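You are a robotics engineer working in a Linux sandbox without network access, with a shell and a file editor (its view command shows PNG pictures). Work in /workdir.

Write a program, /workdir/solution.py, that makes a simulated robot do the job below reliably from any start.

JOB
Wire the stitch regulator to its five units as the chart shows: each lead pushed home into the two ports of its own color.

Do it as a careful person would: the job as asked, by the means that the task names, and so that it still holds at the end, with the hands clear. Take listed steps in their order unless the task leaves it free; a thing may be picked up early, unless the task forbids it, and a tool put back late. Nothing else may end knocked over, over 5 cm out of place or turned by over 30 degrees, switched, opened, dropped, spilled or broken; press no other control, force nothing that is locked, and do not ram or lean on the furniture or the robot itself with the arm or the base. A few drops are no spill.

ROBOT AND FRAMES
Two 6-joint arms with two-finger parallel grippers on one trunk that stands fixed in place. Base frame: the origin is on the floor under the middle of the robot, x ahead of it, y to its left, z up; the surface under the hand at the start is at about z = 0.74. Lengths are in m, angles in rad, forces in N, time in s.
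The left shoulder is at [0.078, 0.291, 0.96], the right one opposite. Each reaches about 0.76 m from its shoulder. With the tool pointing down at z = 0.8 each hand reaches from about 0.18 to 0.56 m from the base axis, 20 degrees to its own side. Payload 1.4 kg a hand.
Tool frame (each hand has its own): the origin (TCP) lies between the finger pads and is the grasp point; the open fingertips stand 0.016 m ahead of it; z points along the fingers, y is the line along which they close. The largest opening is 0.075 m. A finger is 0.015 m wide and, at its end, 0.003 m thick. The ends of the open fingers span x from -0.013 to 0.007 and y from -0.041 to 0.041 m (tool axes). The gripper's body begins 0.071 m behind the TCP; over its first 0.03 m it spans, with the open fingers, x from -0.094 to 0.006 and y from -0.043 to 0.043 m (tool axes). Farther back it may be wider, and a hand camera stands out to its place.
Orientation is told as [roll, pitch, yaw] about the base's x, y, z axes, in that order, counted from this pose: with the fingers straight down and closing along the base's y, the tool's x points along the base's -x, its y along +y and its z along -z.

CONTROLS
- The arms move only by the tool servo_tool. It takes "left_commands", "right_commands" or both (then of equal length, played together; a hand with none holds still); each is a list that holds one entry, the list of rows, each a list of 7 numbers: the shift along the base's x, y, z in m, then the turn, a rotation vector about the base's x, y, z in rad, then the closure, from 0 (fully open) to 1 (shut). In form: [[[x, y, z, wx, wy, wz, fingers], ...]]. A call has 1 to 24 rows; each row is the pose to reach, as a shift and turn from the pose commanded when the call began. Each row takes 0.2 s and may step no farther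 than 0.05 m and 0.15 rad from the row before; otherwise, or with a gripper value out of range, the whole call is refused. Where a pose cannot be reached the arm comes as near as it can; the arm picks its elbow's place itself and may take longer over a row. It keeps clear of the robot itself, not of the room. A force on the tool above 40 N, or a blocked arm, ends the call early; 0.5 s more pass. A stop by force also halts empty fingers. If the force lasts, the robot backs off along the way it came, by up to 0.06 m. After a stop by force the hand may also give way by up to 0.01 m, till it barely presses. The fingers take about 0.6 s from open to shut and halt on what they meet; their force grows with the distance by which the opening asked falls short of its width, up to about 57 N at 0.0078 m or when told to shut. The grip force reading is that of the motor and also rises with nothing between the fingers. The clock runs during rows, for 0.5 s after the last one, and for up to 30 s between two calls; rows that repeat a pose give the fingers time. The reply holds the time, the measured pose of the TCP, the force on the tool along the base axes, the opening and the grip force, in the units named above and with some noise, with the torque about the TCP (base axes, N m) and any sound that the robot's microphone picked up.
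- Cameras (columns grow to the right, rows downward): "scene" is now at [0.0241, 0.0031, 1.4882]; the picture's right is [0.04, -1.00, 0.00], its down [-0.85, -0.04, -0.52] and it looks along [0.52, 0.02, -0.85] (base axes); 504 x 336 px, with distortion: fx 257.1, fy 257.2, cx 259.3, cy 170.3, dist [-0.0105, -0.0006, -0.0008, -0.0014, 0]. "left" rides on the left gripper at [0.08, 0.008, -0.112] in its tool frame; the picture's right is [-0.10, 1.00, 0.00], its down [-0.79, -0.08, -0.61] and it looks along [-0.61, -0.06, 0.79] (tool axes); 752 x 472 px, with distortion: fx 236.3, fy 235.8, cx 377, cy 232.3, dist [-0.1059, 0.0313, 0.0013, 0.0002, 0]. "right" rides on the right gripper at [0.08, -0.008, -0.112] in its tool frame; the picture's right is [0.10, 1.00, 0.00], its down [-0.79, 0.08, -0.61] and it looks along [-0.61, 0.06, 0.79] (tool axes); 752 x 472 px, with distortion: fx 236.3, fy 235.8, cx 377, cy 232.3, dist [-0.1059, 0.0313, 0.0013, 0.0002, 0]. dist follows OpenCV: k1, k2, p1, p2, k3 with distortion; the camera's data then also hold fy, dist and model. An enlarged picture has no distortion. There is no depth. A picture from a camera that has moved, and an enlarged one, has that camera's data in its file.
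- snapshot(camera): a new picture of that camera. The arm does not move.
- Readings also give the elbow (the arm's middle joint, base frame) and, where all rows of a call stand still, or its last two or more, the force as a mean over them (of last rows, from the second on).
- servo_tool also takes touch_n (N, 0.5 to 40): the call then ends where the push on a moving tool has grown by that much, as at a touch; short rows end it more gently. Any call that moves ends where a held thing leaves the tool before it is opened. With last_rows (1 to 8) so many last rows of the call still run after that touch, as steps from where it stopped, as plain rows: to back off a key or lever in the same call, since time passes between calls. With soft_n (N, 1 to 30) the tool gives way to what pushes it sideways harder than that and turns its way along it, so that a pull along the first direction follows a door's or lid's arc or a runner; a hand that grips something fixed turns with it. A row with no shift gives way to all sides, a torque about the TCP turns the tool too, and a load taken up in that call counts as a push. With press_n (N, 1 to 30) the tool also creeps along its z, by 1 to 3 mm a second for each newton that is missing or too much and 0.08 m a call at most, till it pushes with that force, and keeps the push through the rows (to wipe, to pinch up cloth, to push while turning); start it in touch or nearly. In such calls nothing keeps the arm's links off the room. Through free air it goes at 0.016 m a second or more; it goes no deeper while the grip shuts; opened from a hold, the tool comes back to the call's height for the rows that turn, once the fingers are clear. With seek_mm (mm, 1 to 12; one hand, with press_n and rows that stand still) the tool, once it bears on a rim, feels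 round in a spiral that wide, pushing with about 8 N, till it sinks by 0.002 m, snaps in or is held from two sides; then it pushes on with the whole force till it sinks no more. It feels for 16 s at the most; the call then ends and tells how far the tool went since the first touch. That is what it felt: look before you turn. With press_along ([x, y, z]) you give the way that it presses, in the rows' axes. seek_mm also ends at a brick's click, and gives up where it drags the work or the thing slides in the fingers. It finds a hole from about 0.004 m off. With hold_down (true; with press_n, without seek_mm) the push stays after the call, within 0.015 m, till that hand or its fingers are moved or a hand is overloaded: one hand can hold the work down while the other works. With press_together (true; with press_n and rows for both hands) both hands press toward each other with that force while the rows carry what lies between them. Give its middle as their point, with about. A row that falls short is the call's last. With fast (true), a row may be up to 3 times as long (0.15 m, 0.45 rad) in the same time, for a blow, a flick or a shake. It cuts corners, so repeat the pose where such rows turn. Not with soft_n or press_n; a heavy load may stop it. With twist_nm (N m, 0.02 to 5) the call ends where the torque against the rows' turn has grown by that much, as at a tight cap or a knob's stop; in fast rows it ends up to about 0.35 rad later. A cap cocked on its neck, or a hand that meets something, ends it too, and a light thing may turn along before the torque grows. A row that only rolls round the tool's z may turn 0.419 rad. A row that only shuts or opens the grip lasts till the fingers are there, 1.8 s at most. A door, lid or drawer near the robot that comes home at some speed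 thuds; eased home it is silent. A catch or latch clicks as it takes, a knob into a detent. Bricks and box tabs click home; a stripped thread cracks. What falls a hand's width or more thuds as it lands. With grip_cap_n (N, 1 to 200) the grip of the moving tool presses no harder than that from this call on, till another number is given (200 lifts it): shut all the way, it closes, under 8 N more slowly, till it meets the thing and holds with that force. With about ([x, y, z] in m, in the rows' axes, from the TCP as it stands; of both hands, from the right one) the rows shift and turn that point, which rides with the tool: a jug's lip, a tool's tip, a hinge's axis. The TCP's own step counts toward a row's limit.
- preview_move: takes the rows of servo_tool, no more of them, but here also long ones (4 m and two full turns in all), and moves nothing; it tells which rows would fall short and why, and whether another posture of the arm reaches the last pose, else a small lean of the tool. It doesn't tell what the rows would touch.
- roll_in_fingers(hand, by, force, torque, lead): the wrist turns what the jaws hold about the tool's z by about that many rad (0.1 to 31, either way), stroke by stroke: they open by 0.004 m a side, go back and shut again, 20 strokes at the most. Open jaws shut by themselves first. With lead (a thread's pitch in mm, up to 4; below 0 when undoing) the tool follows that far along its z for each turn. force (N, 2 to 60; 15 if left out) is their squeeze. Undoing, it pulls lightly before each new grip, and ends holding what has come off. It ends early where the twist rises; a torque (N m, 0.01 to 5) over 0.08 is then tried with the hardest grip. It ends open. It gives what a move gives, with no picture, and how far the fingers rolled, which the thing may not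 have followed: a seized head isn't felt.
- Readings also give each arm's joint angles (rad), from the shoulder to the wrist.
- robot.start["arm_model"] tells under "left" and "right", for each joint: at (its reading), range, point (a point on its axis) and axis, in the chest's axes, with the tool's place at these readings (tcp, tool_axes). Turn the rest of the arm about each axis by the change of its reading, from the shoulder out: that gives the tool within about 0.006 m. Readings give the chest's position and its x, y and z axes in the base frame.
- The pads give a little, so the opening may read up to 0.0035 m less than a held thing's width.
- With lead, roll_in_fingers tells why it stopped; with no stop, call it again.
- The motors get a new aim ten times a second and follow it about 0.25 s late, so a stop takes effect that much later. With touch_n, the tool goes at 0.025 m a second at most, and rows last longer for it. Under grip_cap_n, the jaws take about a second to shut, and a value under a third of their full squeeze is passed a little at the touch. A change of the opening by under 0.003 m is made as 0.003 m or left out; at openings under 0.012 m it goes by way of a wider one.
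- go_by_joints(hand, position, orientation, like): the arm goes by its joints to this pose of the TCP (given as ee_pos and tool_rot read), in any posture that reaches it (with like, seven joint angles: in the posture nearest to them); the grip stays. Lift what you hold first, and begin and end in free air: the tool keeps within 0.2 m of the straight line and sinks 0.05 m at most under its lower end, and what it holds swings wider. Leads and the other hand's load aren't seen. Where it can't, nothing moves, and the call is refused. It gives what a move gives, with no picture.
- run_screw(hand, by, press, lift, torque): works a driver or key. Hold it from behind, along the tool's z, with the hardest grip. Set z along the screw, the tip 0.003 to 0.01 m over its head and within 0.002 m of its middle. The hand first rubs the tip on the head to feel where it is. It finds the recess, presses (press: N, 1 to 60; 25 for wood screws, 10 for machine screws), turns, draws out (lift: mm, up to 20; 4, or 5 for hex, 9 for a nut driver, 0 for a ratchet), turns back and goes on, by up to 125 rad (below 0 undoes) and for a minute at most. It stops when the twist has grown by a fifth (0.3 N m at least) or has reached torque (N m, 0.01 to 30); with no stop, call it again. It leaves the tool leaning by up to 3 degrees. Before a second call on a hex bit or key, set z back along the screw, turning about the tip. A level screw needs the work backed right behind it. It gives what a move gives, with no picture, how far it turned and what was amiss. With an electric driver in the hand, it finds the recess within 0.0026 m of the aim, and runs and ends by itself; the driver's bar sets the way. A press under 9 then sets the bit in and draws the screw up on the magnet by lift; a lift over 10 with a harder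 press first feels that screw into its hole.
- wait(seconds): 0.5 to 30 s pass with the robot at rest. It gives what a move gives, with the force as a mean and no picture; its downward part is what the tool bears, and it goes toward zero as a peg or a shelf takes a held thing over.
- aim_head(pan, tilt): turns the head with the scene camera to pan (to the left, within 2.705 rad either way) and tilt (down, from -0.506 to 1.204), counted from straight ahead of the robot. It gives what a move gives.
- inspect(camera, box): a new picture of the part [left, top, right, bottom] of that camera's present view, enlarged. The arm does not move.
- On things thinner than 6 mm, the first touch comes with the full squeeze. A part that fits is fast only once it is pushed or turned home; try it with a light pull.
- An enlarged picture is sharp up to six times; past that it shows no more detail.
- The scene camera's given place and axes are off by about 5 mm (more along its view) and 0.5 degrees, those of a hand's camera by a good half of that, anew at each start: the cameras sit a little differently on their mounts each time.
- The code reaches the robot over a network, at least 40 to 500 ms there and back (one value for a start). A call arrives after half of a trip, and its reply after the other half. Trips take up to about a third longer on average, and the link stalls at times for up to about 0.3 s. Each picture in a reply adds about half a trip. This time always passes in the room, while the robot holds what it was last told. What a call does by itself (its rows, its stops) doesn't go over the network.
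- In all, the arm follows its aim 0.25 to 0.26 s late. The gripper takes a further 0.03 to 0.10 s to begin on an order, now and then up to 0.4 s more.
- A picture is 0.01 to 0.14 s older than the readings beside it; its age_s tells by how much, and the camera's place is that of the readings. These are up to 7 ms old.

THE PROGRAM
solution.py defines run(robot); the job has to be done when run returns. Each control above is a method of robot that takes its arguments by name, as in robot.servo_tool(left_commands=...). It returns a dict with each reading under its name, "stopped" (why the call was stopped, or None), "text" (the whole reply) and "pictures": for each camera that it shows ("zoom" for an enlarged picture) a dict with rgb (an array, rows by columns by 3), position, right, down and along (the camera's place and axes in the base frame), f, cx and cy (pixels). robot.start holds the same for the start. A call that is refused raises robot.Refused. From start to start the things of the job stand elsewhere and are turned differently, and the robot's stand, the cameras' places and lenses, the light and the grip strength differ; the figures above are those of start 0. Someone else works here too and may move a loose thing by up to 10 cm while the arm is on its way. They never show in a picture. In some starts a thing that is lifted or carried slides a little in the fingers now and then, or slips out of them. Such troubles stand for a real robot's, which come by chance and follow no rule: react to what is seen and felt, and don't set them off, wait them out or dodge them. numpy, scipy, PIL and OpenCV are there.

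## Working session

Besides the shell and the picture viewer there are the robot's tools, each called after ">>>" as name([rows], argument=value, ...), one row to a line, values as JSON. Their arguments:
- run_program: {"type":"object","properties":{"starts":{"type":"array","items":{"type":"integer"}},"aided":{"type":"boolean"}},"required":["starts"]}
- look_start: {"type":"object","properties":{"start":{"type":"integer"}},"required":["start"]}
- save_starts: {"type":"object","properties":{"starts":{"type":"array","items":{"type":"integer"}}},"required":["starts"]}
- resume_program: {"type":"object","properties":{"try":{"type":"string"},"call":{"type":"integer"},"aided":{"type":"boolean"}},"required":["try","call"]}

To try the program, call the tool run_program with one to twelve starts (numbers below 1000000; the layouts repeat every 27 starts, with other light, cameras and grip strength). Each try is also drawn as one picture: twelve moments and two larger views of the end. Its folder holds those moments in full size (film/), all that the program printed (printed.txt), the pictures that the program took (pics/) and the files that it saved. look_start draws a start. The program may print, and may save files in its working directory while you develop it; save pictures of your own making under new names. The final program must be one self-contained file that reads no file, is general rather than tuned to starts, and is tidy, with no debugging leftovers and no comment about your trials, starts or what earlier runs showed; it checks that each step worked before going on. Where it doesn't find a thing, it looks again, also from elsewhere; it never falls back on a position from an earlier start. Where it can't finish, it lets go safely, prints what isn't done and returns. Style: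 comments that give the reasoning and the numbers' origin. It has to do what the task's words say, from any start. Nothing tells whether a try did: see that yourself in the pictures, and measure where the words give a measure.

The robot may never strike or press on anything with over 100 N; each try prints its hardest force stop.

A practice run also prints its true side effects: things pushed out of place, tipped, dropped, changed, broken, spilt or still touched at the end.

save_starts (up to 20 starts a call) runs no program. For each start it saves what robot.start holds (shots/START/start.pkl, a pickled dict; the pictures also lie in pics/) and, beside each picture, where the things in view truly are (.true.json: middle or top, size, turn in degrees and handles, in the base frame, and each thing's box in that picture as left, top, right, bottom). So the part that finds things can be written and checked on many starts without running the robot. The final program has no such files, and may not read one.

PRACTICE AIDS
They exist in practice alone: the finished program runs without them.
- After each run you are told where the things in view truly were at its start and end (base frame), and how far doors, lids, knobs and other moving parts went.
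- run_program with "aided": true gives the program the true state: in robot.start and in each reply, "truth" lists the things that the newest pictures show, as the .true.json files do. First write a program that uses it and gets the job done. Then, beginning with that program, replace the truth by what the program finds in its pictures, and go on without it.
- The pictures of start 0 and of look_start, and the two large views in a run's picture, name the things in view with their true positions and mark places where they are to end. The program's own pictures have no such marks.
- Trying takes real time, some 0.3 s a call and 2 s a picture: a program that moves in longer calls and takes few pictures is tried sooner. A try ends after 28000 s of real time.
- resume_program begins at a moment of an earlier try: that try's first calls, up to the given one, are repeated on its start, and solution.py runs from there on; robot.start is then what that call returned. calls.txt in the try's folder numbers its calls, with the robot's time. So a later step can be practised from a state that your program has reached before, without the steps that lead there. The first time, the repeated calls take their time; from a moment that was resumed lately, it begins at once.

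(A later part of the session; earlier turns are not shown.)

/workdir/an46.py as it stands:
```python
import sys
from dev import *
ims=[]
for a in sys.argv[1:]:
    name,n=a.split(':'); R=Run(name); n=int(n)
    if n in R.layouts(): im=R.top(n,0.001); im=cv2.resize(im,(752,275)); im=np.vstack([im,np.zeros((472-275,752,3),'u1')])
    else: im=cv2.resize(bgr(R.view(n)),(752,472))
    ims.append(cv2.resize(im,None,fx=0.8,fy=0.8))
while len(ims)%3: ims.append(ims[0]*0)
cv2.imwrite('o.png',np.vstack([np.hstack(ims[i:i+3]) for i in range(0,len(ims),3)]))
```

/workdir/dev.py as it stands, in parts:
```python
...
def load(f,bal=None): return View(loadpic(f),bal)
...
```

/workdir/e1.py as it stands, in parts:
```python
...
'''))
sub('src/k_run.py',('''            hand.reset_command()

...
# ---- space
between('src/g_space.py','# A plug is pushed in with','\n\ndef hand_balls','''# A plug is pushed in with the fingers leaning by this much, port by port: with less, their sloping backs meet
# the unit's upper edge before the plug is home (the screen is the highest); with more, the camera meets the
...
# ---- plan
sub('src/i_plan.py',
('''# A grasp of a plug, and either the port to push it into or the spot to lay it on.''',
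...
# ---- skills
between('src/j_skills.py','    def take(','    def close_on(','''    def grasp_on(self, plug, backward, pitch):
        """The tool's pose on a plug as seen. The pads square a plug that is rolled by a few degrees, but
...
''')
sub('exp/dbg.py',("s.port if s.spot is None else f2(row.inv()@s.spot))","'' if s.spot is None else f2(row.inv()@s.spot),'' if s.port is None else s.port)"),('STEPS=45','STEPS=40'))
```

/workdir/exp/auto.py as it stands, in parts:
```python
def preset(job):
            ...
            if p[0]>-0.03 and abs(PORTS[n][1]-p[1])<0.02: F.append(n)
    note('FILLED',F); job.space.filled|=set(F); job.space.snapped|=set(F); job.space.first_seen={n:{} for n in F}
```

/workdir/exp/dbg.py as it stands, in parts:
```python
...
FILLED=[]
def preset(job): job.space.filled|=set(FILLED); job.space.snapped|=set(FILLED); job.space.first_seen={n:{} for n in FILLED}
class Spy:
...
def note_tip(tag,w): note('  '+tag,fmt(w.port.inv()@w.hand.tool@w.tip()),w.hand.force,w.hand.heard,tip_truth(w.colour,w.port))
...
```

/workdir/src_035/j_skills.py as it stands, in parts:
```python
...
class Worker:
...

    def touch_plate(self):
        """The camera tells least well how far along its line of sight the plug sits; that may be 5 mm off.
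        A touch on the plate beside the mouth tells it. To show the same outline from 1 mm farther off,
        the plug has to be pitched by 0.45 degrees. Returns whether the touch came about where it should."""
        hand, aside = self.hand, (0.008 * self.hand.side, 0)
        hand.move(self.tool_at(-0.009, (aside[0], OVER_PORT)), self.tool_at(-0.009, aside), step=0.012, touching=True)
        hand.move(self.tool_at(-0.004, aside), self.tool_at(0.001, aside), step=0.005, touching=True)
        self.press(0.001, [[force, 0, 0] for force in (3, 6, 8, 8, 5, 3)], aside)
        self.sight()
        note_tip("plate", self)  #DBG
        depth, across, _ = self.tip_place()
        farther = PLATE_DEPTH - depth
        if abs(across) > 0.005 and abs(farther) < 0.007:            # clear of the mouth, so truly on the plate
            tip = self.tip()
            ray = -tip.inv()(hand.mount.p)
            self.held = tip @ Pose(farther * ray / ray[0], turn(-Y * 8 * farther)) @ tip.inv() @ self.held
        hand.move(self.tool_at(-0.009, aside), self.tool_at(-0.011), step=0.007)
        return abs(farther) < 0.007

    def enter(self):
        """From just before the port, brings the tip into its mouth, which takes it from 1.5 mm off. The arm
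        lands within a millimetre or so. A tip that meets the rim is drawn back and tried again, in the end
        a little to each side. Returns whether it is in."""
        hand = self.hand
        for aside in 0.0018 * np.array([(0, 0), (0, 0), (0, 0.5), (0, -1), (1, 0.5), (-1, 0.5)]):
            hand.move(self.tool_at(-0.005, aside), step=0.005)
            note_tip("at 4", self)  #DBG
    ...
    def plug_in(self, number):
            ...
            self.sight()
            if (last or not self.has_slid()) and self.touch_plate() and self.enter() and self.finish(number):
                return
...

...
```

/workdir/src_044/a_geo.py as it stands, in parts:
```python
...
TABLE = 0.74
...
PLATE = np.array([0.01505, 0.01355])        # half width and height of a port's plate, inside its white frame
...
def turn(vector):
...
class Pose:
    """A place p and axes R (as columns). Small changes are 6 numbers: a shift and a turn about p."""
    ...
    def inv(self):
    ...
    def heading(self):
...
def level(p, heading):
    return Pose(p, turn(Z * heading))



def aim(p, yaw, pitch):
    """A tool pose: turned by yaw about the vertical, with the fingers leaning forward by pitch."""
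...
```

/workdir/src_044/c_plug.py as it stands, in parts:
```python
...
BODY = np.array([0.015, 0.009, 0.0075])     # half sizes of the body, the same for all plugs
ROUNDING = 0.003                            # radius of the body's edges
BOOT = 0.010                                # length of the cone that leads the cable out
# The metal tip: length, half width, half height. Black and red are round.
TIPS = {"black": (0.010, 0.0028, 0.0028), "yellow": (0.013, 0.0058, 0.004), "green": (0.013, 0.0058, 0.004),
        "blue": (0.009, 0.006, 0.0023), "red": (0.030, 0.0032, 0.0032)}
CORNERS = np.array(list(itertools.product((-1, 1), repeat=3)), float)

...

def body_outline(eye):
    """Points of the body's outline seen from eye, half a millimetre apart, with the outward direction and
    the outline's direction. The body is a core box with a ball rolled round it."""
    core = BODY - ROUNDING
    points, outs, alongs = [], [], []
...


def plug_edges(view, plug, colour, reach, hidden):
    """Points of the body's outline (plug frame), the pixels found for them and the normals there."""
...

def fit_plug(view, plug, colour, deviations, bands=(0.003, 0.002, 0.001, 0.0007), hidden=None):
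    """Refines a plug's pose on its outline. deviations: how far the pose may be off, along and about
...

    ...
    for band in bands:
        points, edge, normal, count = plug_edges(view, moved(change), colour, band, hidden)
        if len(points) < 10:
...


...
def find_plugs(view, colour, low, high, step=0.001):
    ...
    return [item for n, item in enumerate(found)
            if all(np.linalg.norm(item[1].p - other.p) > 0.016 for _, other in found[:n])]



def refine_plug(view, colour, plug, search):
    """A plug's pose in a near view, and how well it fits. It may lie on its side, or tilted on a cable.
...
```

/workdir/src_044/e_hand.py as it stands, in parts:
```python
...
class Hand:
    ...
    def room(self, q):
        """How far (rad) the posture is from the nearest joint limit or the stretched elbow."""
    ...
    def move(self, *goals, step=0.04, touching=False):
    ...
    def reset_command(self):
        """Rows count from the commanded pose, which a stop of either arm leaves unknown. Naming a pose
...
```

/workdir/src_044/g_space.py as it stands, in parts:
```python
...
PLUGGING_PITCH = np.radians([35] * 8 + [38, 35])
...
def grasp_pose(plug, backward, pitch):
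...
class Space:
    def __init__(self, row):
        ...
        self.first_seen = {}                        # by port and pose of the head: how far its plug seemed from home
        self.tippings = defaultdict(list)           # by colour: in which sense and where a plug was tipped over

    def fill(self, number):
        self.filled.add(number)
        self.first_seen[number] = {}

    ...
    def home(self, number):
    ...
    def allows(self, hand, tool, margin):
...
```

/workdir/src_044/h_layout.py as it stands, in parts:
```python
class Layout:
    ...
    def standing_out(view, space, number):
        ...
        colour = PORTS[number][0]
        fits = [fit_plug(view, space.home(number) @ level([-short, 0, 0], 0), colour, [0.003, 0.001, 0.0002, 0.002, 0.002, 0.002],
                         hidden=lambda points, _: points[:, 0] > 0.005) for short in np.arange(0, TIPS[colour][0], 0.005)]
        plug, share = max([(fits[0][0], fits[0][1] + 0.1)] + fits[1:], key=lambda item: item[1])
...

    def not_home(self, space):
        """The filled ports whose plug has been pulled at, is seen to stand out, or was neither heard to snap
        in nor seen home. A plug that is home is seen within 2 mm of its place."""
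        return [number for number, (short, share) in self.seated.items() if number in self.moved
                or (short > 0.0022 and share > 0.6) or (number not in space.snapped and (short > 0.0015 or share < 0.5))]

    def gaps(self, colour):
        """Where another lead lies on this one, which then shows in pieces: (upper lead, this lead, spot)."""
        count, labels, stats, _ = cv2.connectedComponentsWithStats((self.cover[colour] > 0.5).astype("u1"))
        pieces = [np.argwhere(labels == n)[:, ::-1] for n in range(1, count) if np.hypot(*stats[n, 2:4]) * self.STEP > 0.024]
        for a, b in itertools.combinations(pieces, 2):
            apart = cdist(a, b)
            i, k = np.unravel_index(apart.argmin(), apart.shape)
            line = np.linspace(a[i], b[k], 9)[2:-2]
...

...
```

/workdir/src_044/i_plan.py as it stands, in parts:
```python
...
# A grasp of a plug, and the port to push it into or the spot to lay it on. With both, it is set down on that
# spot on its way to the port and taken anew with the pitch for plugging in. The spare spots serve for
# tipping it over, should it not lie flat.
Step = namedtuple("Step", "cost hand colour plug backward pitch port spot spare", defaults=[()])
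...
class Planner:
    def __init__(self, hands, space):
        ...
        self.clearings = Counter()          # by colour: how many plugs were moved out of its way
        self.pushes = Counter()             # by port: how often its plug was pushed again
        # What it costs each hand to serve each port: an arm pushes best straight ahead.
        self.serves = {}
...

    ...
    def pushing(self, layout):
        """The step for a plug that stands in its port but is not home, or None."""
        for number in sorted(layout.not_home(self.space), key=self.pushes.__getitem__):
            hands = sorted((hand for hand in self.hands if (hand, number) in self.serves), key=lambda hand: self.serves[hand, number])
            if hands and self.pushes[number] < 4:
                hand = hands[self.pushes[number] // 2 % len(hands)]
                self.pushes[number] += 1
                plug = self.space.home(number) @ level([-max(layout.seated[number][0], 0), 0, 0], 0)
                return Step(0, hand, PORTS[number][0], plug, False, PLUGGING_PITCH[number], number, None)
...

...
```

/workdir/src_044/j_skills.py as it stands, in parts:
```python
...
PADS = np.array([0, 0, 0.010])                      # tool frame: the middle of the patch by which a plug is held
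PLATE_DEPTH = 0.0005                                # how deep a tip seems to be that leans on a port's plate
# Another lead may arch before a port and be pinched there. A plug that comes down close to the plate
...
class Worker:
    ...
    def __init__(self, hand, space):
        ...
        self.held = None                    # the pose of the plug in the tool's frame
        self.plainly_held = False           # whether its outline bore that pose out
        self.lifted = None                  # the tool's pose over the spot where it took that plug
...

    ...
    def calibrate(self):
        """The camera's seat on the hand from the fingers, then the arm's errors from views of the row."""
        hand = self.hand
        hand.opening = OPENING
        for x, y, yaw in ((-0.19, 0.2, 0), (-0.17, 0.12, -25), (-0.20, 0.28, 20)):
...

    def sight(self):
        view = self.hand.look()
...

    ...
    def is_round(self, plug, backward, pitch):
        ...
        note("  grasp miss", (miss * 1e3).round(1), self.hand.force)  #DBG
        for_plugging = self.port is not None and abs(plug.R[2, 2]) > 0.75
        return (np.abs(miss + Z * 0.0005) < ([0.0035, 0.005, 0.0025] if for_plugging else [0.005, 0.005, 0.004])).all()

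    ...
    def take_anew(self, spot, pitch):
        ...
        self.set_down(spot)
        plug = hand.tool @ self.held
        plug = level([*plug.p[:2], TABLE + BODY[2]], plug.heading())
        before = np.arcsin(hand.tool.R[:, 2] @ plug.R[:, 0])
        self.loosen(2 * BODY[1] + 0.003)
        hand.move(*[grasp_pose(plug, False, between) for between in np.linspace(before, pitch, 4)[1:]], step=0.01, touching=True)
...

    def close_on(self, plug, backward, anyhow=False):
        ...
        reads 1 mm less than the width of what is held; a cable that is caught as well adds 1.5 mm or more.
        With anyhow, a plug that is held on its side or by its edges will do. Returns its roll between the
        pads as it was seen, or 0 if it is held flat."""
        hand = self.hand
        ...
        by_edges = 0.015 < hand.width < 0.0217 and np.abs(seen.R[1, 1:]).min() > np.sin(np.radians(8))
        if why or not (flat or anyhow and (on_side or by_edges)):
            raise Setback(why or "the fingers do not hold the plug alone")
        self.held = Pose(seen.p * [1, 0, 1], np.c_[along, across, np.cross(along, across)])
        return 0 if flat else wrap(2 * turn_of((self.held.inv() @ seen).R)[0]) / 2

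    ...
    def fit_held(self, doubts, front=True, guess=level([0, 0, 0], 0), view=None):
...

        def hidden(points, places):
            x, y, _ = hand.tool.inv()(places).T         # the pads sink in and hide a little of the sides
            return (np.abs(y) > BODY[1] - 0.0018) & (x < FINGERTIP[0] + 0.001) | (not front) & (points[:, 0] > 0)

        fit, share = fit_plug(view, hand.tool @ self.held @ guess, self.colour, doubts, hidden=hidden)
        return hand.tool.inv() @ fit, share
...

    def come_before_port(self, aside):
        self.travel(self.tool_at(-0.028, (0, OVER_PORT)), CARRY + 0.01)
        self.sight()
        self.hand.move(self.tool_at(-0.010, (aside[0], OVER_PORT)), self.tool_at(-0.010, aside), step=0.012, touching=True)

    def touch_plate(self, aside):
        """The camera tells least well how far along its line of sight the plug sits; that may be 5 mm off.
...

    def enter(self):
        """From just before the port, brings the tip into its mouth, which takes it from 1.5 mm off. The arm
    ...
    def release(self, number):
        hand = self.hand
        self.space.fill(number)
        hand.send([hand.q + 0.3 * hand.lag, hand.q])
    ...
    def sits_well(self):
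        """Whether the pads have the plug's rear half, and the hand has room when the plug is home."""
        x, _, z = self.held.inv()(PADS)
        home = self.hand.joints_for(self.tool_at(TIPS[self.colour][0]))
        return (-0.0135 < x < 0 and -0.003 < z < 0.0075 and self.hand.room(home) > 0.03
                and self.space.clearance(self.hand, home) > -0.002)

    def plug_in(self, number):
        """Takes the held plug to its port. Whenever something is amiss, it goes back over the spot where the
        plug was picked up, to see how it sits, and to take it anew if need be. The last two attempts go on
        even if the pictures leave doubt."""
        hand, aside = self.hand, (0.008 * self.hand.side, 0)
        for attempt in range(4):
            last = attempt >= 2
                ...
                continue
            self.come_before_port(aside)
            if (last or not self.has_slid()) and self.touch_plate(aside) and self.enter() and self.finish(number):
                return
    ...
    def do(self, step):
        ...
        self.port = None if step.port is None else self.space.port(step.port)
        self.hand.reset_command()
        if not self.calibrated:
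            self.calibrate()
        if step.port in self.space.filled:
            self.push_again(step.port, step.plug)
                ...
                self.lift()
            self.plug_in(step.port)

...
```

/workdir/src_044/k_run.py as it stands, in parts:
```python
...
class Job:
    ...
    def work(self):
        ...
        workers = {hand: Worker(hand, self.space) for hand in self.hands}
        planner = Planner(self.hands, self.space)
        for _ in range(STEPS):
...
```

```bash
cd /workdir && cat > ed.py <<'EOF'
from sub import *
sub('src/c_plug.py',
("BOOT = 0.010 ", "ON_SIDE = BODY[[0, 2, 1]]                   # those of a plug that stands on its side\nBOOT = 0.010 "),
("# The metal tip: length, half width, half height. Black and red are round.\n","# The metal tip: length, half width, half height.\n"),
("CORNERS = np.array(list(","ROUND_TIPS = (\"black\", \"red\")               # these go in with the plug on its side too\nCORNERS = np.array(list("),
("def body_outline(eye):","def body_outline(eye, body):"),
("core = BODY - ROUNDING","core = body - ROUNDING"),
("def plug_edges(view, plug, colour, reach, hidden):","def plug_edges(view, plug, colour, reach, hidden, body):"),
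("body_outline(eye)\n","body_outline(eye, body)\n"),
("0.0007), hidden=None):","0.0007), hidden=None, body=BODY):"),
("colour, band, hidden)","colour, band, hidden, body)"),
("for _, other in found[:n])]\n\n\n\n","for _, other in found[:n])]\n\n\n"),
)
sub('src/a_geo.py',("turn(Z * heading))\n\n\n\n","turn(Z * heading))\n\n\n"))
sub('src/g_space.py',
("        self.tippings =","        self.bodies = {}                            # by port: the half sizes of its plug as it stands there\n        self.tippings ="),
("    def fill(self, number):\n        self.filled.add(number)\n        self.first_seen[number] = {}",
 "    def fill(self, number, body):\n        self.filled.add(number)\n        self.first_seen[number], self.bodies[number] = {}, body"))
sub('src/h_layout.py',
("""        fits = [fit_plug(view, space.home(number) @ level([-short, 0, 0], 0), colour, [0.003, 0.001, 0.0002, 0.002, 0.002, 0.002],
                         hidden=lambda points, _: points[:, 0] > 0.005) for short in np.arange(0, TIPS[colour][0], 0.005)]""",
"""        fits = [fit_plug(view, space.home(number) @ level([-short, 0, 0], 0), colour, [0.003, 0.001, 0.0002, *[0.002] * 3],
                         hidden=lambda points, _: points[:, 0] > 0.005, body=space.bodies[number])
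                for short in np.arange(0, TIPS[colour][0], 0.005)]"""))
sub('src/j_skills.py',
("        self.plainly_held = False ","        self.body = BODY                    # its half sizes in that pose: along, between and across the pads\n        self.plainly_held = False "),
("""        plug = level([*plug.p[:2], TABLE + BODY[2]], plug.heading())
        before =""","""        plug = level([*plug.p[:2], TABLE + self.body[2]], plug.heading())
        before ="""),
("self.loosen(2 * BODY[1] + 0.003)","self.loosen(2 * self.body[1] + 0.003)"),
("""        With anyhow, a plug that is held on its side or by its edges will do. Returns its roll between the
        pads as it was seen, or 0 if it is held flat.\"\"\"""","""        With anyhow, a plug that is held on its side or by its edges will do. Returns its roll between the
        pads as it was seen, or 0 if it can go into its port as it is held.\"\"\""""),
("""        if why or not (flat or anyhow and (on_side or by_edges)):""","""        fit = flat or on_side and self.colour in ROUND_TIPS
        if why or not (fit or anyhow and (on_side or by_edges)):"""),
("""        return 0 if flat else""","""        self.body = ON_SIDE if on_side else BODY
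        return 0 if fit else"""),
("(np.abs(y) > BODY[1] - 0.0018)","(np.abs(y) > self.body[1] - 0.0018)"),
("self.colour, doubts, hidden=hidden)","self.colour, doubts, hidden=hidden, body=self.body)"),
("self.space.fill(number)","self.space.fill(number, self.body)"),
("""        for_plugging = self.port is not None and abs(plug.R[2, 2]) > 0.75
""","""        for_plugging = self.port is not None and (abs(plug.R[2, 2]) > 0.75 or self.colour in ROUND_TIPS)
"""),
)
between('src/j_skills.py',"    def touch_plate(","    def enter(",'''    def touch_plate(self):
        """The camera tells least well how far along its line of sight the plug sits; that may be 9 mm off.
        A touch on the plate beside the mouth tells it. If the cable's pull leaves the tip within 5 mm of
        the mouth, where it may sink in, it touches again farther out. To show the same outline from 1 mm
        farther off, the plug has to be pitched by 0.45 degrees. Returns whether the touch came about where
        it should."""
        hand = self.hand
        for aside in hand.side * np.array([(BESIDE_MOUTH, 0), (BESIDE_MOUTH + 0.004, 0)]):
            hand.move(self.tool_at(-0.004, aside), self.tool_at(0.001, aside), step=0.005, touching=True)
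            self.press(0.001, [[force, 0, 0] for force in (3, 6, 8, 8, 5, 3)], aside)
            self.sight()
            note_tip("plate", self)  #DBG
            depth, across, _ = self.tip_place()
            if across * hand.side > 0.005:
                break
            hand.move(self.tool_at(min(depth, 0) - 0.004, (across, 0)), step=0.005, touching=True)
        farther = PLATE_DEPTH - depth
        plausible = -0.007 < farther < 0.011 and abs(across) < PLATE[0]
        if plausible and (across * hand.side > 0.005 or farther > 0):
            tip = self.tip()
            ray = -tip.inv()(hand.mount.p)
            self.held = tip @ Pose(farther * ray / ray[0], turn(-Y * 8 * farther)) @ tip.inv() @ self.held
        hand.move(self.tool_at(-0.009, aside), self.tool_at(-0.011), step=0.007)
        return plausible

''')
sub('src/j_skills.py',
("PLATE_DEPTH = 0.0005 ","BESIDE_MOUTH = 0.008                                # where a tip is put on a port's plate to feel for it\nPLATE_DEPTH = 0.0005 "),
("""    def come_before_port(self, aside):
""","""    def come_before_port(self):
        aside = BESIDE_MOUTH * self.hand.side
"""),
("self.tool_at(-0.010, (aside[0], OVER_PORT)), self.tool_at(-0.010, aside), step=0.012","self.tool_at(-0.010, (aside, OVER_PORT)), self.tool_at(-0.010, (aside, 0)), step=0.012"),
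("        hand, aside = self.hand, (0.008 * self.hand.side, 0)\n","        hand = self.hand\n"),
("self.come_before_port(aside)","self.come_before_port()"),
("self.touch_plate(aside)","self.touch_plate()"),
('''        """Whether the pads have the plug's rear half, and the hand has room when the plug is home."""
        x, _, z = self.held.inv()(PADS)
''','''        """Whether the pads have the plug's rear half, the fingers lean by 20 to 50 degrees (beyond that the
        camera misjudges the plug's pitch), and the hand has room when the plug is home."""
        x, _, z = self.held.inv()(PADS)
        pitch = np.degrees(np.arcsin(self.held.R[2, 0]))
'''),
("and -0.003 < z < 0.0075 and self.hand.room(home)","and -0.003 < z < 0.0075 and 20 < pitch < 50 and self.hand.room(home)"),
)
sub('exp/dbg.py',("def preset(job): job.space.filled|=set(FILLED); job.space.snapped|=set(FILLED); job.space.first_seen={n:{} for n in FILLED}","def preset(job): pass"))
sub('exp/auto.py',("job.space.filled|=set(F); job.space.snapped|=set(F); job.space.first_seen={n:{} for n in F}","[job.space.fill(n,BODY) for n in F]; job.space.snapped|=set(F)"))
EOF
python3 ed.py && python3 - <<'EOF'
import re,glob,numpy as np
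# pitch in hand at the plate touch vs. feel count
out=[]
for f in glob.glob('/workdir/runs/0[34][345]_start*/notes.txt'):
    p=None
    L=open(f).read().split('\n')
    for i,l in enumerate(L):
        nums=lambda s:[float(x) for x in re.findall(r'-?\d+\.?\d*',s)]
        if ' width ' in l: p=-nums(l.split('held')[1])[4]; dp=0
        if '  hold ' in l: dp=nums(l.split('hold')[1])[4]
        if '  plate ' in l and 'true' in l:
            t=nums(l.split('true')[1])[-1]; e=nums(l.split('plate')[1])[4]
            out.append((p+dp,t-90,e))
A=np.array(out); 
for lo,hi in ((0,20),(20,25),(25,30),(30,40),(40,45),(45,50),(50,55),(55,90)):
    m=(A[:,0]>=lo)&(A[:,0]<hi)
    if m.any(): print(lo,hi,m.sum(),np.percentile(A[m,1]-A[m,2],[0,10,50,90,100]).round(1))
EOF
```

```text
25 30 7 [-3.5 -1.3  0.5  1.4  1.9]
30 40 368 [-28.   -0.7   0.3   0.9   2.5]
40 45 5 [1.  1.1 1.4 1.6 1.6]
45 50 2 [0.1 0.1 0.3 0.5 0.5]
50 55 2 [ 0.2  1.7  7.6 13.5 15. ]
55 90 5 [ 9.8 10.  11.6 13.6 13.7]
```

```bash
cd /workdir && for s in 83 88; do grep 'SEATED\|STEP 0.0' runs/044_start$s/notes.txt | cut -c1-140 | awk '$1>170 && $1<800' | grep -B1 'STEP 0.0' | grep -v '^--'; done; awk '$1>=575 && $1<=597 || $1>=706 && $1<=766' runs/044_start88/notes.txt | grep -v 'LAYOUT\|SEATED' | cut -c1-150
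```

```text
183 SEATED 1:2.4/0.7 6:-0.6/0.5 8:-0.8/0.7
183 STEP 0.0 left yellow (-17,255 0) A 35 ->  1
205 SEATED 1:2.3/0.7 6:-0.6/0.5 8:-0.3/0.7
205 STEP 0.0 left yellow (-17,255 0) A 35 ->  1
227 SEATED 1:2.4/0.7 6:-0.6/0.6 8:-0.4/0.7
227 STEP 0.0 left yellow (-17,255 0) A 35 ->  1
266 SEATED 1:2.2/0.7 6:-0.6/0.5 8:-0.6/0.7
266 STEP 0.0 left yellow (-17,255 0) A 35 ->  1
640 SEATED 0:-1.0/1.0 1:0.6/0.6 3:-1.3/0.8 4:0.5/0.6 6:-0.6/0.5 7:-0.4/0.8 8:0.9/0.6
640 STEP 0.0 right blue (-16,-205 0) A 38 ->  8
575 SEATED 0:-1.3/0.9 1:-0.2/0.7 3:0.9/0.8 6:-0.5/0.9 7:-0.3/1.0 8:0.1/1.0 9:0.2/1.0
575 STEP 0.0 left black (-16,100 360) A 35 ->  3
706 SEATED 0:-0.0/0.2 1:-0.0/0.8 3:0.5/1.0 4:0.3/1.0 6:-0.5/0.9 7:-0.3/1.0 8:-0.0/1.0 9:0.2/1.0
706 STEP 0.0 left black (-15,335 360) A 35 ->  0
713 SEATED 1:0.0/0.8 3:0.5/1.0 4:0.4/1.0 6:-0.5/0.9 7:-0.2/1.0 8:0.1/1.0 9:0.2/0.9
713 STEP 0.0 left black (-15,100 360) A 35 ->  3
728 SEATED 1:0.0/0.8 3:0.3/0.9 4:0.4/1.1 6:-0.5/0.9 7:-0.3/1.0 8:0.1/1.0 9:0.2/0.9
728 STEP 0.0 left black (-15,100 360) A 35 ->  3
743 SEATED 1:0.0/0.7 3:0.2/1.0 4:0.3/1.0 6:-0.5/0.9 7:-0.3/1.0 8:-0.0/1.0 9:0.2/0.9
743 STEP 0.0 left black (-15,100 360) A 35 ->  3
575 STEP 0.0 left black (-16,100 360) A 35 ->  3
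584   width 0.0169 held [-6.  -0.  18.2] [180.  -34.7 180. ] seen [-6.  -0.  18.2] [180.  -34.7 179.7]
586   push 19 [12.7  0.   0.9] [ 0.  -0.8 -0.1] [-4.2  0.6  0.9]  true [22.  2.  0.] -89.0 90
588   push 24 [12.7 -0.   0.4] [ 0.1  0.1 -0.2] [-0.9 -0.9  2.1]  true [22.  2.  0.] -89.0 90
590   push 24 [12.8  0.   0.4] [ 0.2  0.  -0.3] [ 0.1 -1.1  1. ]  true [22.  2.  0.] -90.0 90
593   released true [22.  2.  0.] -90.0 90
597 STEP 2.0 left yellow (-117,125 280) A 35 ->  4
706 STEP 0.0 left black (-15,335 360) A 35 ->  0
709   see black [ 13.1 350.3 -37.5] [ 0.4  0.2 89.5] 0.78 err [68. 40. -2.] 37
709 SETBACK the plug lies otherwise than planned
713 STEP 0.0 left black (-15,100 360) A 35 ->  3
722   width 0.0211 held [-2.4  0.  18.7] [180.  -35.6 180. ] seen [-2.4  1.1 18.7] [-179.7  -35.6  180. ]
722 SETBACK the fingers do not hold the plug alone
728 STEP 0.0 left black (-15,100 360) A 35 ->  3
737   width 0.0213 held [-4.8  0.  17.8] [180.  -35.1 180. ] seen [-4.8  0.  17.8] [-179.7  -35.1  179.8]
737 SETBACK the fingers do not hold the plug alone
743 STEP 0.0 left black (-15,100 360) A 35 ->  3
752   width 0.0172 held [-4.1  0.  19.6] [180. -35. 180.] seen [-4.1  0.8 19.6] [-179.7  -35.   179.8]
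754   push 19 [10.1 -1.   0.4] [-0.1  0.  -0.4] [-0.7  0.3 -1.2]  true [21.  2. -2.] -88.0 95
756   push 24 [10.4 -0.8  0.9] [ 0.   0.  -0.5] [-6.4  0.4  2.7]  true [21.  2. -2.] -89.0 94
757   straight [ 8.9 -2.8 -0.3] [-0.2  0.4 -0.7] [ 0.9 -1.2  2.9]  true [21.  2. -2.] -89.0 95
759   push 24 [10.4 -0.6  0.8] [-0.1  0.1 -0.6] [-3.7  0.6  3.6]  true [21.  2. -2.] -89.0 94
762   released true [21.  1.  0.] -87.0 91
766 STEP 1.8 left black (-67,310 54) A 35 ->  0
```

```bash
cd /workdir && cat > an53.py <<'EOF'
import sys,glob,re,pickle,numpy as np
HOME={'black':0.015,'yellow':0.0137,'green':0.0137,'blue':0.0157,'red':0.005}
PORTS=[("black", 0.335), ("yellow", 0.255), ("green", 0.178),("black", 0.100), ("yellow", 0.050), ("green", 0.0), ("blue", -0.050), ("red", -0.100),("blue", -0.205), ("red", -0.315)]
allr=[]
for run in sys.argv[1:]:
  for d in sorted(glob.glob(f'runs/{run}_start*')):
    log=pickle.load(open(d+'/log.pkl','rb'))[0]; T={n:r['truth'] for n,_,_,r in log if r.get('truth')}
    L=open(d+'/notes.txt').read().split('\n')
    row=[float(x) for x in re.findall(r'-?\d+\.?\d*',[l for l in L if ' row ' in l][0].split('row')[1])]
    rx=round((row[0]-495)/50)*0.05+0.495; ry=round(row[1]/50)*0.05
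    for i,l in enumerate(L):
        if ' SEATED' in l:
            n=int(l.split()[0]); ts=[t for k in range(n-3,n+1) for t in T.get(k,[])]
            for m in re.finditer(r'(\d):(-?[\d.]+)/([\d.]+)',l):
                p=int(m[1]); c,al=PORTS[p]
                c_=[t['centre'] for t in ts if t['name']==c+' plug' and abs(t['centre'][1]-ry-al)<0.01 and t['centre'][2]>0.772]
                true=(rx-HOME[c]-c_[-1][0])*1e3 if c_ else 99
                rep=any('STEP 0.0' in x and x.strip().endswith(' %d'%p) for x in L[i+1:i+2])
                allr.append((float(m[2]),float(m[3]),true))
                if rep or true>1.3: print(d[5:],n,c,p,m[2],m[3],'true %.1f'%true,'REPUSH' if rep else '')
A=np.array(allr); h=A[:,2]<1.3
print(h.sum(),np.percentile(A[h,0],[0,0.2,1,50,99,99.8,100]),np.percentile(A[h,1],[0,0.2,1,50]))
EOF
python3 an53.py 033 035 044
```

```text
033_start31 377 black 3 2.3 0.7 true 5.0 
033_start31 410 black 3 3.5 0.5 true 5.0 
033_start31 415 black 3 3.5 0.5 true 5.0 
033_start31 431 black 3 3.5 0.5 true 5.0 
033_start31 447 black 3 3.5 0.5 true 5.0 
033_start31 489 black 3 3.5 0.5 true 5.0 
033_start31 505 black 3 3.4 0.5 true 5.0 
033_start31 547 black 3 3.5 0.5 true 5.0 
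033_start39 538 black 0 1.3 0.9 true 2.0 REPUSH
044_start83 183 yellow 1 2.4 0.7 true 0.3 REPUSH
044_start83 205 yellow 1 2.3 0.7 true 0.3 REPUSH
044_start83 227 yellow 1 2.4 0.7 true 0.3 REPUSH
044_start83 266 yellow 1 2.2 0.7 true 0.3 REPUSH
044_start83 640 blue 8 0.9 0.6 true 0.3 REPUSH
044_start88 575 black 3 0.9 0.8 true 3.0 REPUSH
044_start88 706 black 0 -0.0 0.2 true 99.0 REPUSH
044_start88 706 black 3 0.5 1.0 true 2.0 
044_start88 713 black 3 0.5 1.0 true 2.0 REPUSH
044_start88 728 black 3 0.3 0.9 true 2.0 REPUSH
044_start88 743 black 3 0.2 1.0 true 2.0 REPUSH
4022 [-2.8    -2.1916 -1.7    -0.3     1.279   2.9     3.5   ] [0.5 0.5 0.5 0.8]
```

```bash
cd /workdir && python3 - <<'EOF'
import pickle
for d in ('044_start88','033_start31','044_start90'):
    log=pickle.load(open(f'runs/{d}/log.pkl','rb'))[0]; last=None
    ry={'044_start88':0.15,'033_start31':None,'044_start90':0.15}[d]
    if ry is None:
        import re
        row=[float(x) for x in re.findall(r'-?\d+\.?\d*',[l for l in open(f'runs/{d}/notes.txt') if ' row ' in l][0].split('row')[1])]; ry=round(row[1]/50)*0.05+0.1
    s=''
    for n,name,k,r in log:
        for t in r.get('truth') or []:
            if t['name']=='black plug' and abs(t['centre'][1]-ry)<0.008 and 0.775<t['centre'][2]<0.79:
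                c=(t['centre'][0],t['centre'][2])
                if c!=last: s+=f" {n}:{c[0]*1e3:.0f}/{c[1]*1e3-782:.0f}/{t['yaw']:.0f}"; last=c
    print(d,s)
EOF
python3 brief.py 033_start31 | cut -c1-110 | sed -n 8,22p; python3 an46.py 044_start88:575 044_start88:583 044_start88:589 044_start88:721 044_start88:751 044_start88:758
```

```text
044_start88  48:504/-1/-90 50:515/-1/-90 51:520/3/-90 53:503/-6/-89 54:515/2/-90 55:520/1/-90 56:521/0/-90 58:526/0/-90 61:530/0/-90 568:527/0/-94 569:527/-1/-91 571:527/1/-89 584:527/0/-89 585:530/0/-89 629:530/-1/-90 631:529/-3/-90 633:529/-4/-89 636:528/-3/-89 637:528/-2/-89 638:528/1/-94 640:528/0/-92 642:528/-1/-92 647:528/-2/-90 650:528/-1/-87 652:528/-2/-88 655:528/-1/-86 657:528/-2/-88 658:528/-1/-89 670:529/-1/-86 672:528/-1/-90 675:529/-1/-86 679:528/2/-97 683:528/0/-89 687:528/-1/-90 689:528/0/-86 752:529/-2/-87 761:529/0/-87
033_start31  346:515/-2/-89 347:520/1/-89 350:512/-1/-89 351:519/-2/-89 352:523/0/-89 354:526/0/-90 358:525/0/-89 359:526/0/-90 361:525/0/-90 362:526/0/-90 364:524/0/-90 365:526/0/-90 371:525/0/-90
044_start90  495:502/1/-92 497:515/2/-92 498:520/5/-92 500:503/-4/-91 501:511/1/-92 502:520/4/-92 503:520/3/-92 505:519/-3/-91 506:526/-1/-91 508:526/1/-91 509:529/1/-91 512:530/1/-91 515:529/1/-90
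203 3.8 left blue (-129,-131 170) B 15 -> (-131,-14 90) g   [219] blu(-131,-20 117) 
219 1.6 right blue (-131,-20 117) A 35 ->  6 g t1.8 f P! P   [252]  
252 3.9 right blue (-145,-215 166) B 15 -> (-127,-224 285) g   [268] blu(-151,-238 256) 
268 2.1 right blue (-151,-238 256) A -12 -> (-126,-222 282) 8 g g t1. f P! P   [305]  
305 4.3 left black (-145,355 169) B -12 -> (-138,434 90) g   [327] bla(-139,435 127) 
327 2.7 left black (-139,435 127) A 20 -> (-139,435 96) 3 g g t0.8 f P P P P <servo_tool stopped in row 11 (le
377 0.7 left black (-176,268 71) A 35 ->  0 g t2.5 f P! P   [410]  
410 3.8 left red (-190,-262 174) B 35 -> (-184,-141 90) **  no free way   [415]  
415 4.3 right red (-190,-262 174) B -12 -> (-184,-141 90) g   [431] red(-199,-346 185) red(-185,-149 130) 
431 2.6 right red (-199,-346 185) B -25 -> (-93,-376 300) g   [447] red(-185,-146 166) red(-95,-377 259) 
447 1.6 right red (-95,-377 259) A 20 -> (-126,-361 284) 9 g g t0.7 f P P! P   [489]  
489 4.6 left red (-185,-145 168) B 15 -> (-190,-124 90) g   [505] blu(-40,-202 161) red(-199,-120 131) 
505 2.0 right red (-199,-120 131) A 35 ->  7 g t1.7 f P P P P! P   [547]  
Traceback (most recent call last):
  File "/workdir/an46.py", line 7, in <module>
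    else: im=cv2.resize(bgr(R.view(n)),(752,472))
                            ~~~~~~^^^
  File "/workdir/dev.py", line 33, in view
    f,name,p,R,tp,tR,bal=s.P[n]; v=load(f,bal); v.pose=Pose(p,R); v.tool=tp is not None and Pose(tp,tR); v.file=f; return v
                         ~~~^^^
KeyError: 583
```

View /workdir/o.png

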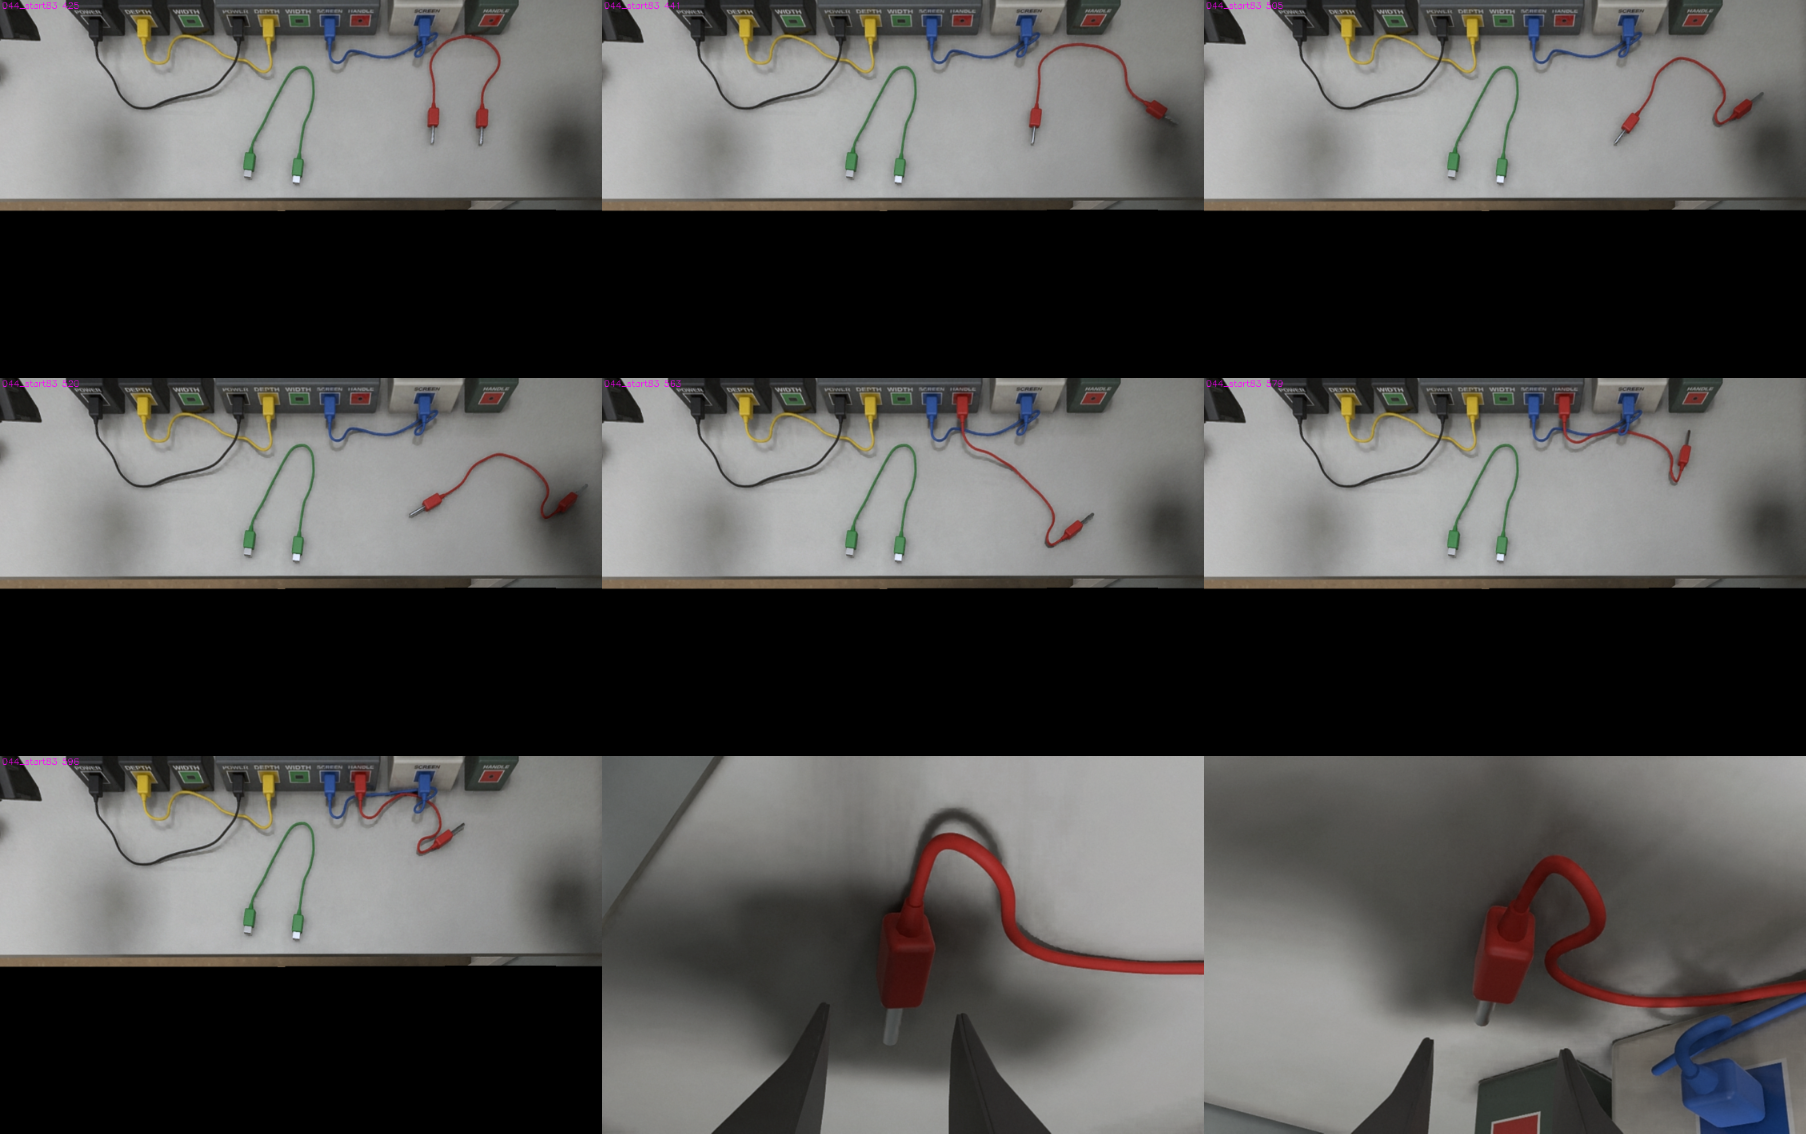

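```bash
cd /workdir && cat > ed.py <<'EOF'
from sub import *
between('src/h_layout.py',"    def not_home(","    def gaps(",'''    def not_home(self, space):
        """The filled ports whose plug has been pulled at, is seen to stand out, or was neither heard to snap
        in nor seen home. A plug that is home is mostly seen within 2 mm of its place; if more pushes do not
        change what is seen, it is the sight that errs."""
        def doubtful(number, short, share):
            if number not in space.snapped:
                return short > 0.0015 or share < 0.5
            return share > 0.6 and short > 0.0022 + 0.0007 * space.pushes[number]

        return [number for number in space.filled & set(self.seated)
                if number in self.moved or doubtful(number, *self.seated[number])]

''')
sub('src/g_space.py',("        self.tippings =","        self.pushes = Counter()                     # by port: how often its plug was pushed again\n        self.tippings ="))
sub('src/i_plan.py',
("        self.pushes = Counter()             # by port: how often its plug was pushed again\n",""),
("""        for number in sorted(layout.not_home(self.space), key=self.pushes.__getitem__):
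            hands = sorted((hand for hand in self.hands if (hand, number) in self.serves), key=lambda hand: self.serves[hand, number])
            if hands and self.pushes[number] < 4:
                hand = hands[self.pushes[number] // 2 % len(hands)]
                self.pushes[number] += 1
""","""        pushes = self.space.pushes
        for number in sorted(layout.not_home(self.space), key=pushes.__getitem__):
            hands = [hand for hand in self.hands if (hand, number) in self.serves]
            hands.sort(key=lambda hand: self.serves[hand, number])
            if hands and pushes[number] < 5:
                hand = hands[pushes[number] // 2 % len(hands)]
                pushes[number] += 1
"""),
("The spare spots serve for\n# tipping it over, should it not lie flat.","The spare spots serve for\n# taking it anew once more, or for tipping it over, should it not lie flat."))
sub('src/j_skills.py',
('''    def plug_in(self, number):''','''    def spot_to_retake(self, pitch, spots):
        """The nearest of these free spots on which the held plug can be taken anew, else the one under it."""
        plug = self.hand.tool @ self.held
        fit = [spot for spot in spots[:12] if self.space.allows(self.hand, spot @ self.held.inv(), 0.3)
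               and self.space.allows(self.hand, grasp_pose(spot, False, pitch), 0.7)]
        return min(fit, key=lambda spot: np.linalg.norm((spot - plug) * [1, 1, 1, 0, 0, 0.1]),
                   default=level([*plug.p[:2], TABLE + BODY[2]], plug.heading()))

    def plug_in(self, number, spots):'''),
("""plug was picked up, to see how it sits, and to take it anew if need be. The last two attempts go on
        even if the pictures leave doubt.\"\"\"
        hand = self.hand
""","""plug was picked up, to see how it sits, and to take it anew if need be: on one of the spots, if it lay
        aslant or that did not help. The last two attempts go on even if the pictures leave doubt.\"\"\"
        hand, pitch = self.hand, PLUGGING_PITCH[number]
        elsewhere = abs(self.seen.R[2, 0]) > 0.15
"""),
("""                plug = hand.tool @ self.held
                self.take_anew(level([*plug.p[:2], TABLE + BODY[2]], plug.heading()), PLUGGING_PITCH[number])
                continue
""","""                self.take_anew(self.spot_to_retake(pitch, spots if elsewhere else []), pitch)
                elsewhere = True
                continue
"""),
("self.plug_in(step.port)","self.plug_in(step.port, step.spare)"),
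("""        self.hand.reset_command()
        if not self.calibrated:
            self.calibrate()
        if step.port""","""        self.prepare()
        if step.port"""),
("""    def sight(self):""","""    def prepare(self):
        self.hand.reset_command()
        if not self.calibrated:
            self.calibrate()

    def sight(self):"""),
)
sub('src/k_run.py',
("""        planner = Planner(""","""        for worker in workers.values():
            with suppress(Setback):             # a hand that fails here tries again before each of its steps
                worker.prepare()
            worker.withdraw()
        planner = Planner("""))
EOF
python3 ed.py && cat > exp/few.py <<'EOF'

STEPS=4
EOF
./b.sh exp/dbg.py exp/auto.py exp/few.py
```

```text
(no output)
```

>>> resume_program(try="044_start83", call=559, aided=true)

```text
start 83: the program ran to its end; ended at 1475 s after 183 calls; force stops 0; side effects: none; picture: runs/047_start83/film.png
truly, at the start (base frame, m): black lead middle [0.46, 0.373, 0.743]; black plug middle [0.387, 0.463, 0.747], turned 87.0 degrees; black plug middle [0.382, 0.379, 0.747], turned 87.0 degrees; yellow lead middle [0.468, 0.157, 0.743]; yellow plug middle [0.405, 0.132, 0.747], turned 101.0 degrees; yellow plug middle [0.42, 0.049, 0.747], turned 102.0 degrees; green lead middle [0.371, 0.07, 0.743]; green plug middle [0.273, 0.139, 0.747], turned 82.0 degrees; green plug middle [0.263, 0.056, 0.747], turned 83.0 degrees; blue lead middle [0.469, -0.086, 0.743]; blue plug middle [0.379, -0.055, 0.747], turned 125.0 degrees; blue plug middle [0.428, -0.124, 0.747], turned 125.0 degrees; red lead middle [0.444, -0.232, 0.743]; red plug middle [0.341, -0.178, 0.747], turned 89.0 degrees; red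 plug middle [0.339, -0.262, 0.747], turned 89.0 degrees; quilting thread cone middle [0.425, 0.6, 0.79], turned -90.0 degrees
truly, at the end (base frame, m): black lead middle [0.403, 0.276, 0.76]; black plug middle [0.48, 0.15, 0.782], turned -90.0 degrees; black plug middle [0.48, 0.385, 0.782], turned -90.0 degrees; yellow lead middle [0.454, 0.203, 0.76]; yellow plug middle [0.481, 0.305, 0.782], turned -90.0 degrees; yellow plug middle [0.481, 0.1, 0.782], turned -90.0 degrees; green lead middle [0.428, 0.139, 0.763]; green plug middle [0.482, 0.228, 0.782], turned -90.0 degrees; green plug middle [0.481, 0.05, 0.782], turned -90.0 degrees; blue lead middle [0.459, -0.101, 0.761]; blue plug middle [0.479, 0.0, 0.782], turned -90.0 degrees; blue plug middle [0.479, -0.155, 0.782], turned -90.0 degrees; red lead middle [0.456, -0.166, 0.765]; red plug middle [0.49, -0.05, 0.782], turned -90.0 degrees; red plug middle [0.49, -0.265, 0.782], turned 166.0 degrees
All ten plugs are home.
calls 183 clock 1469.8
```

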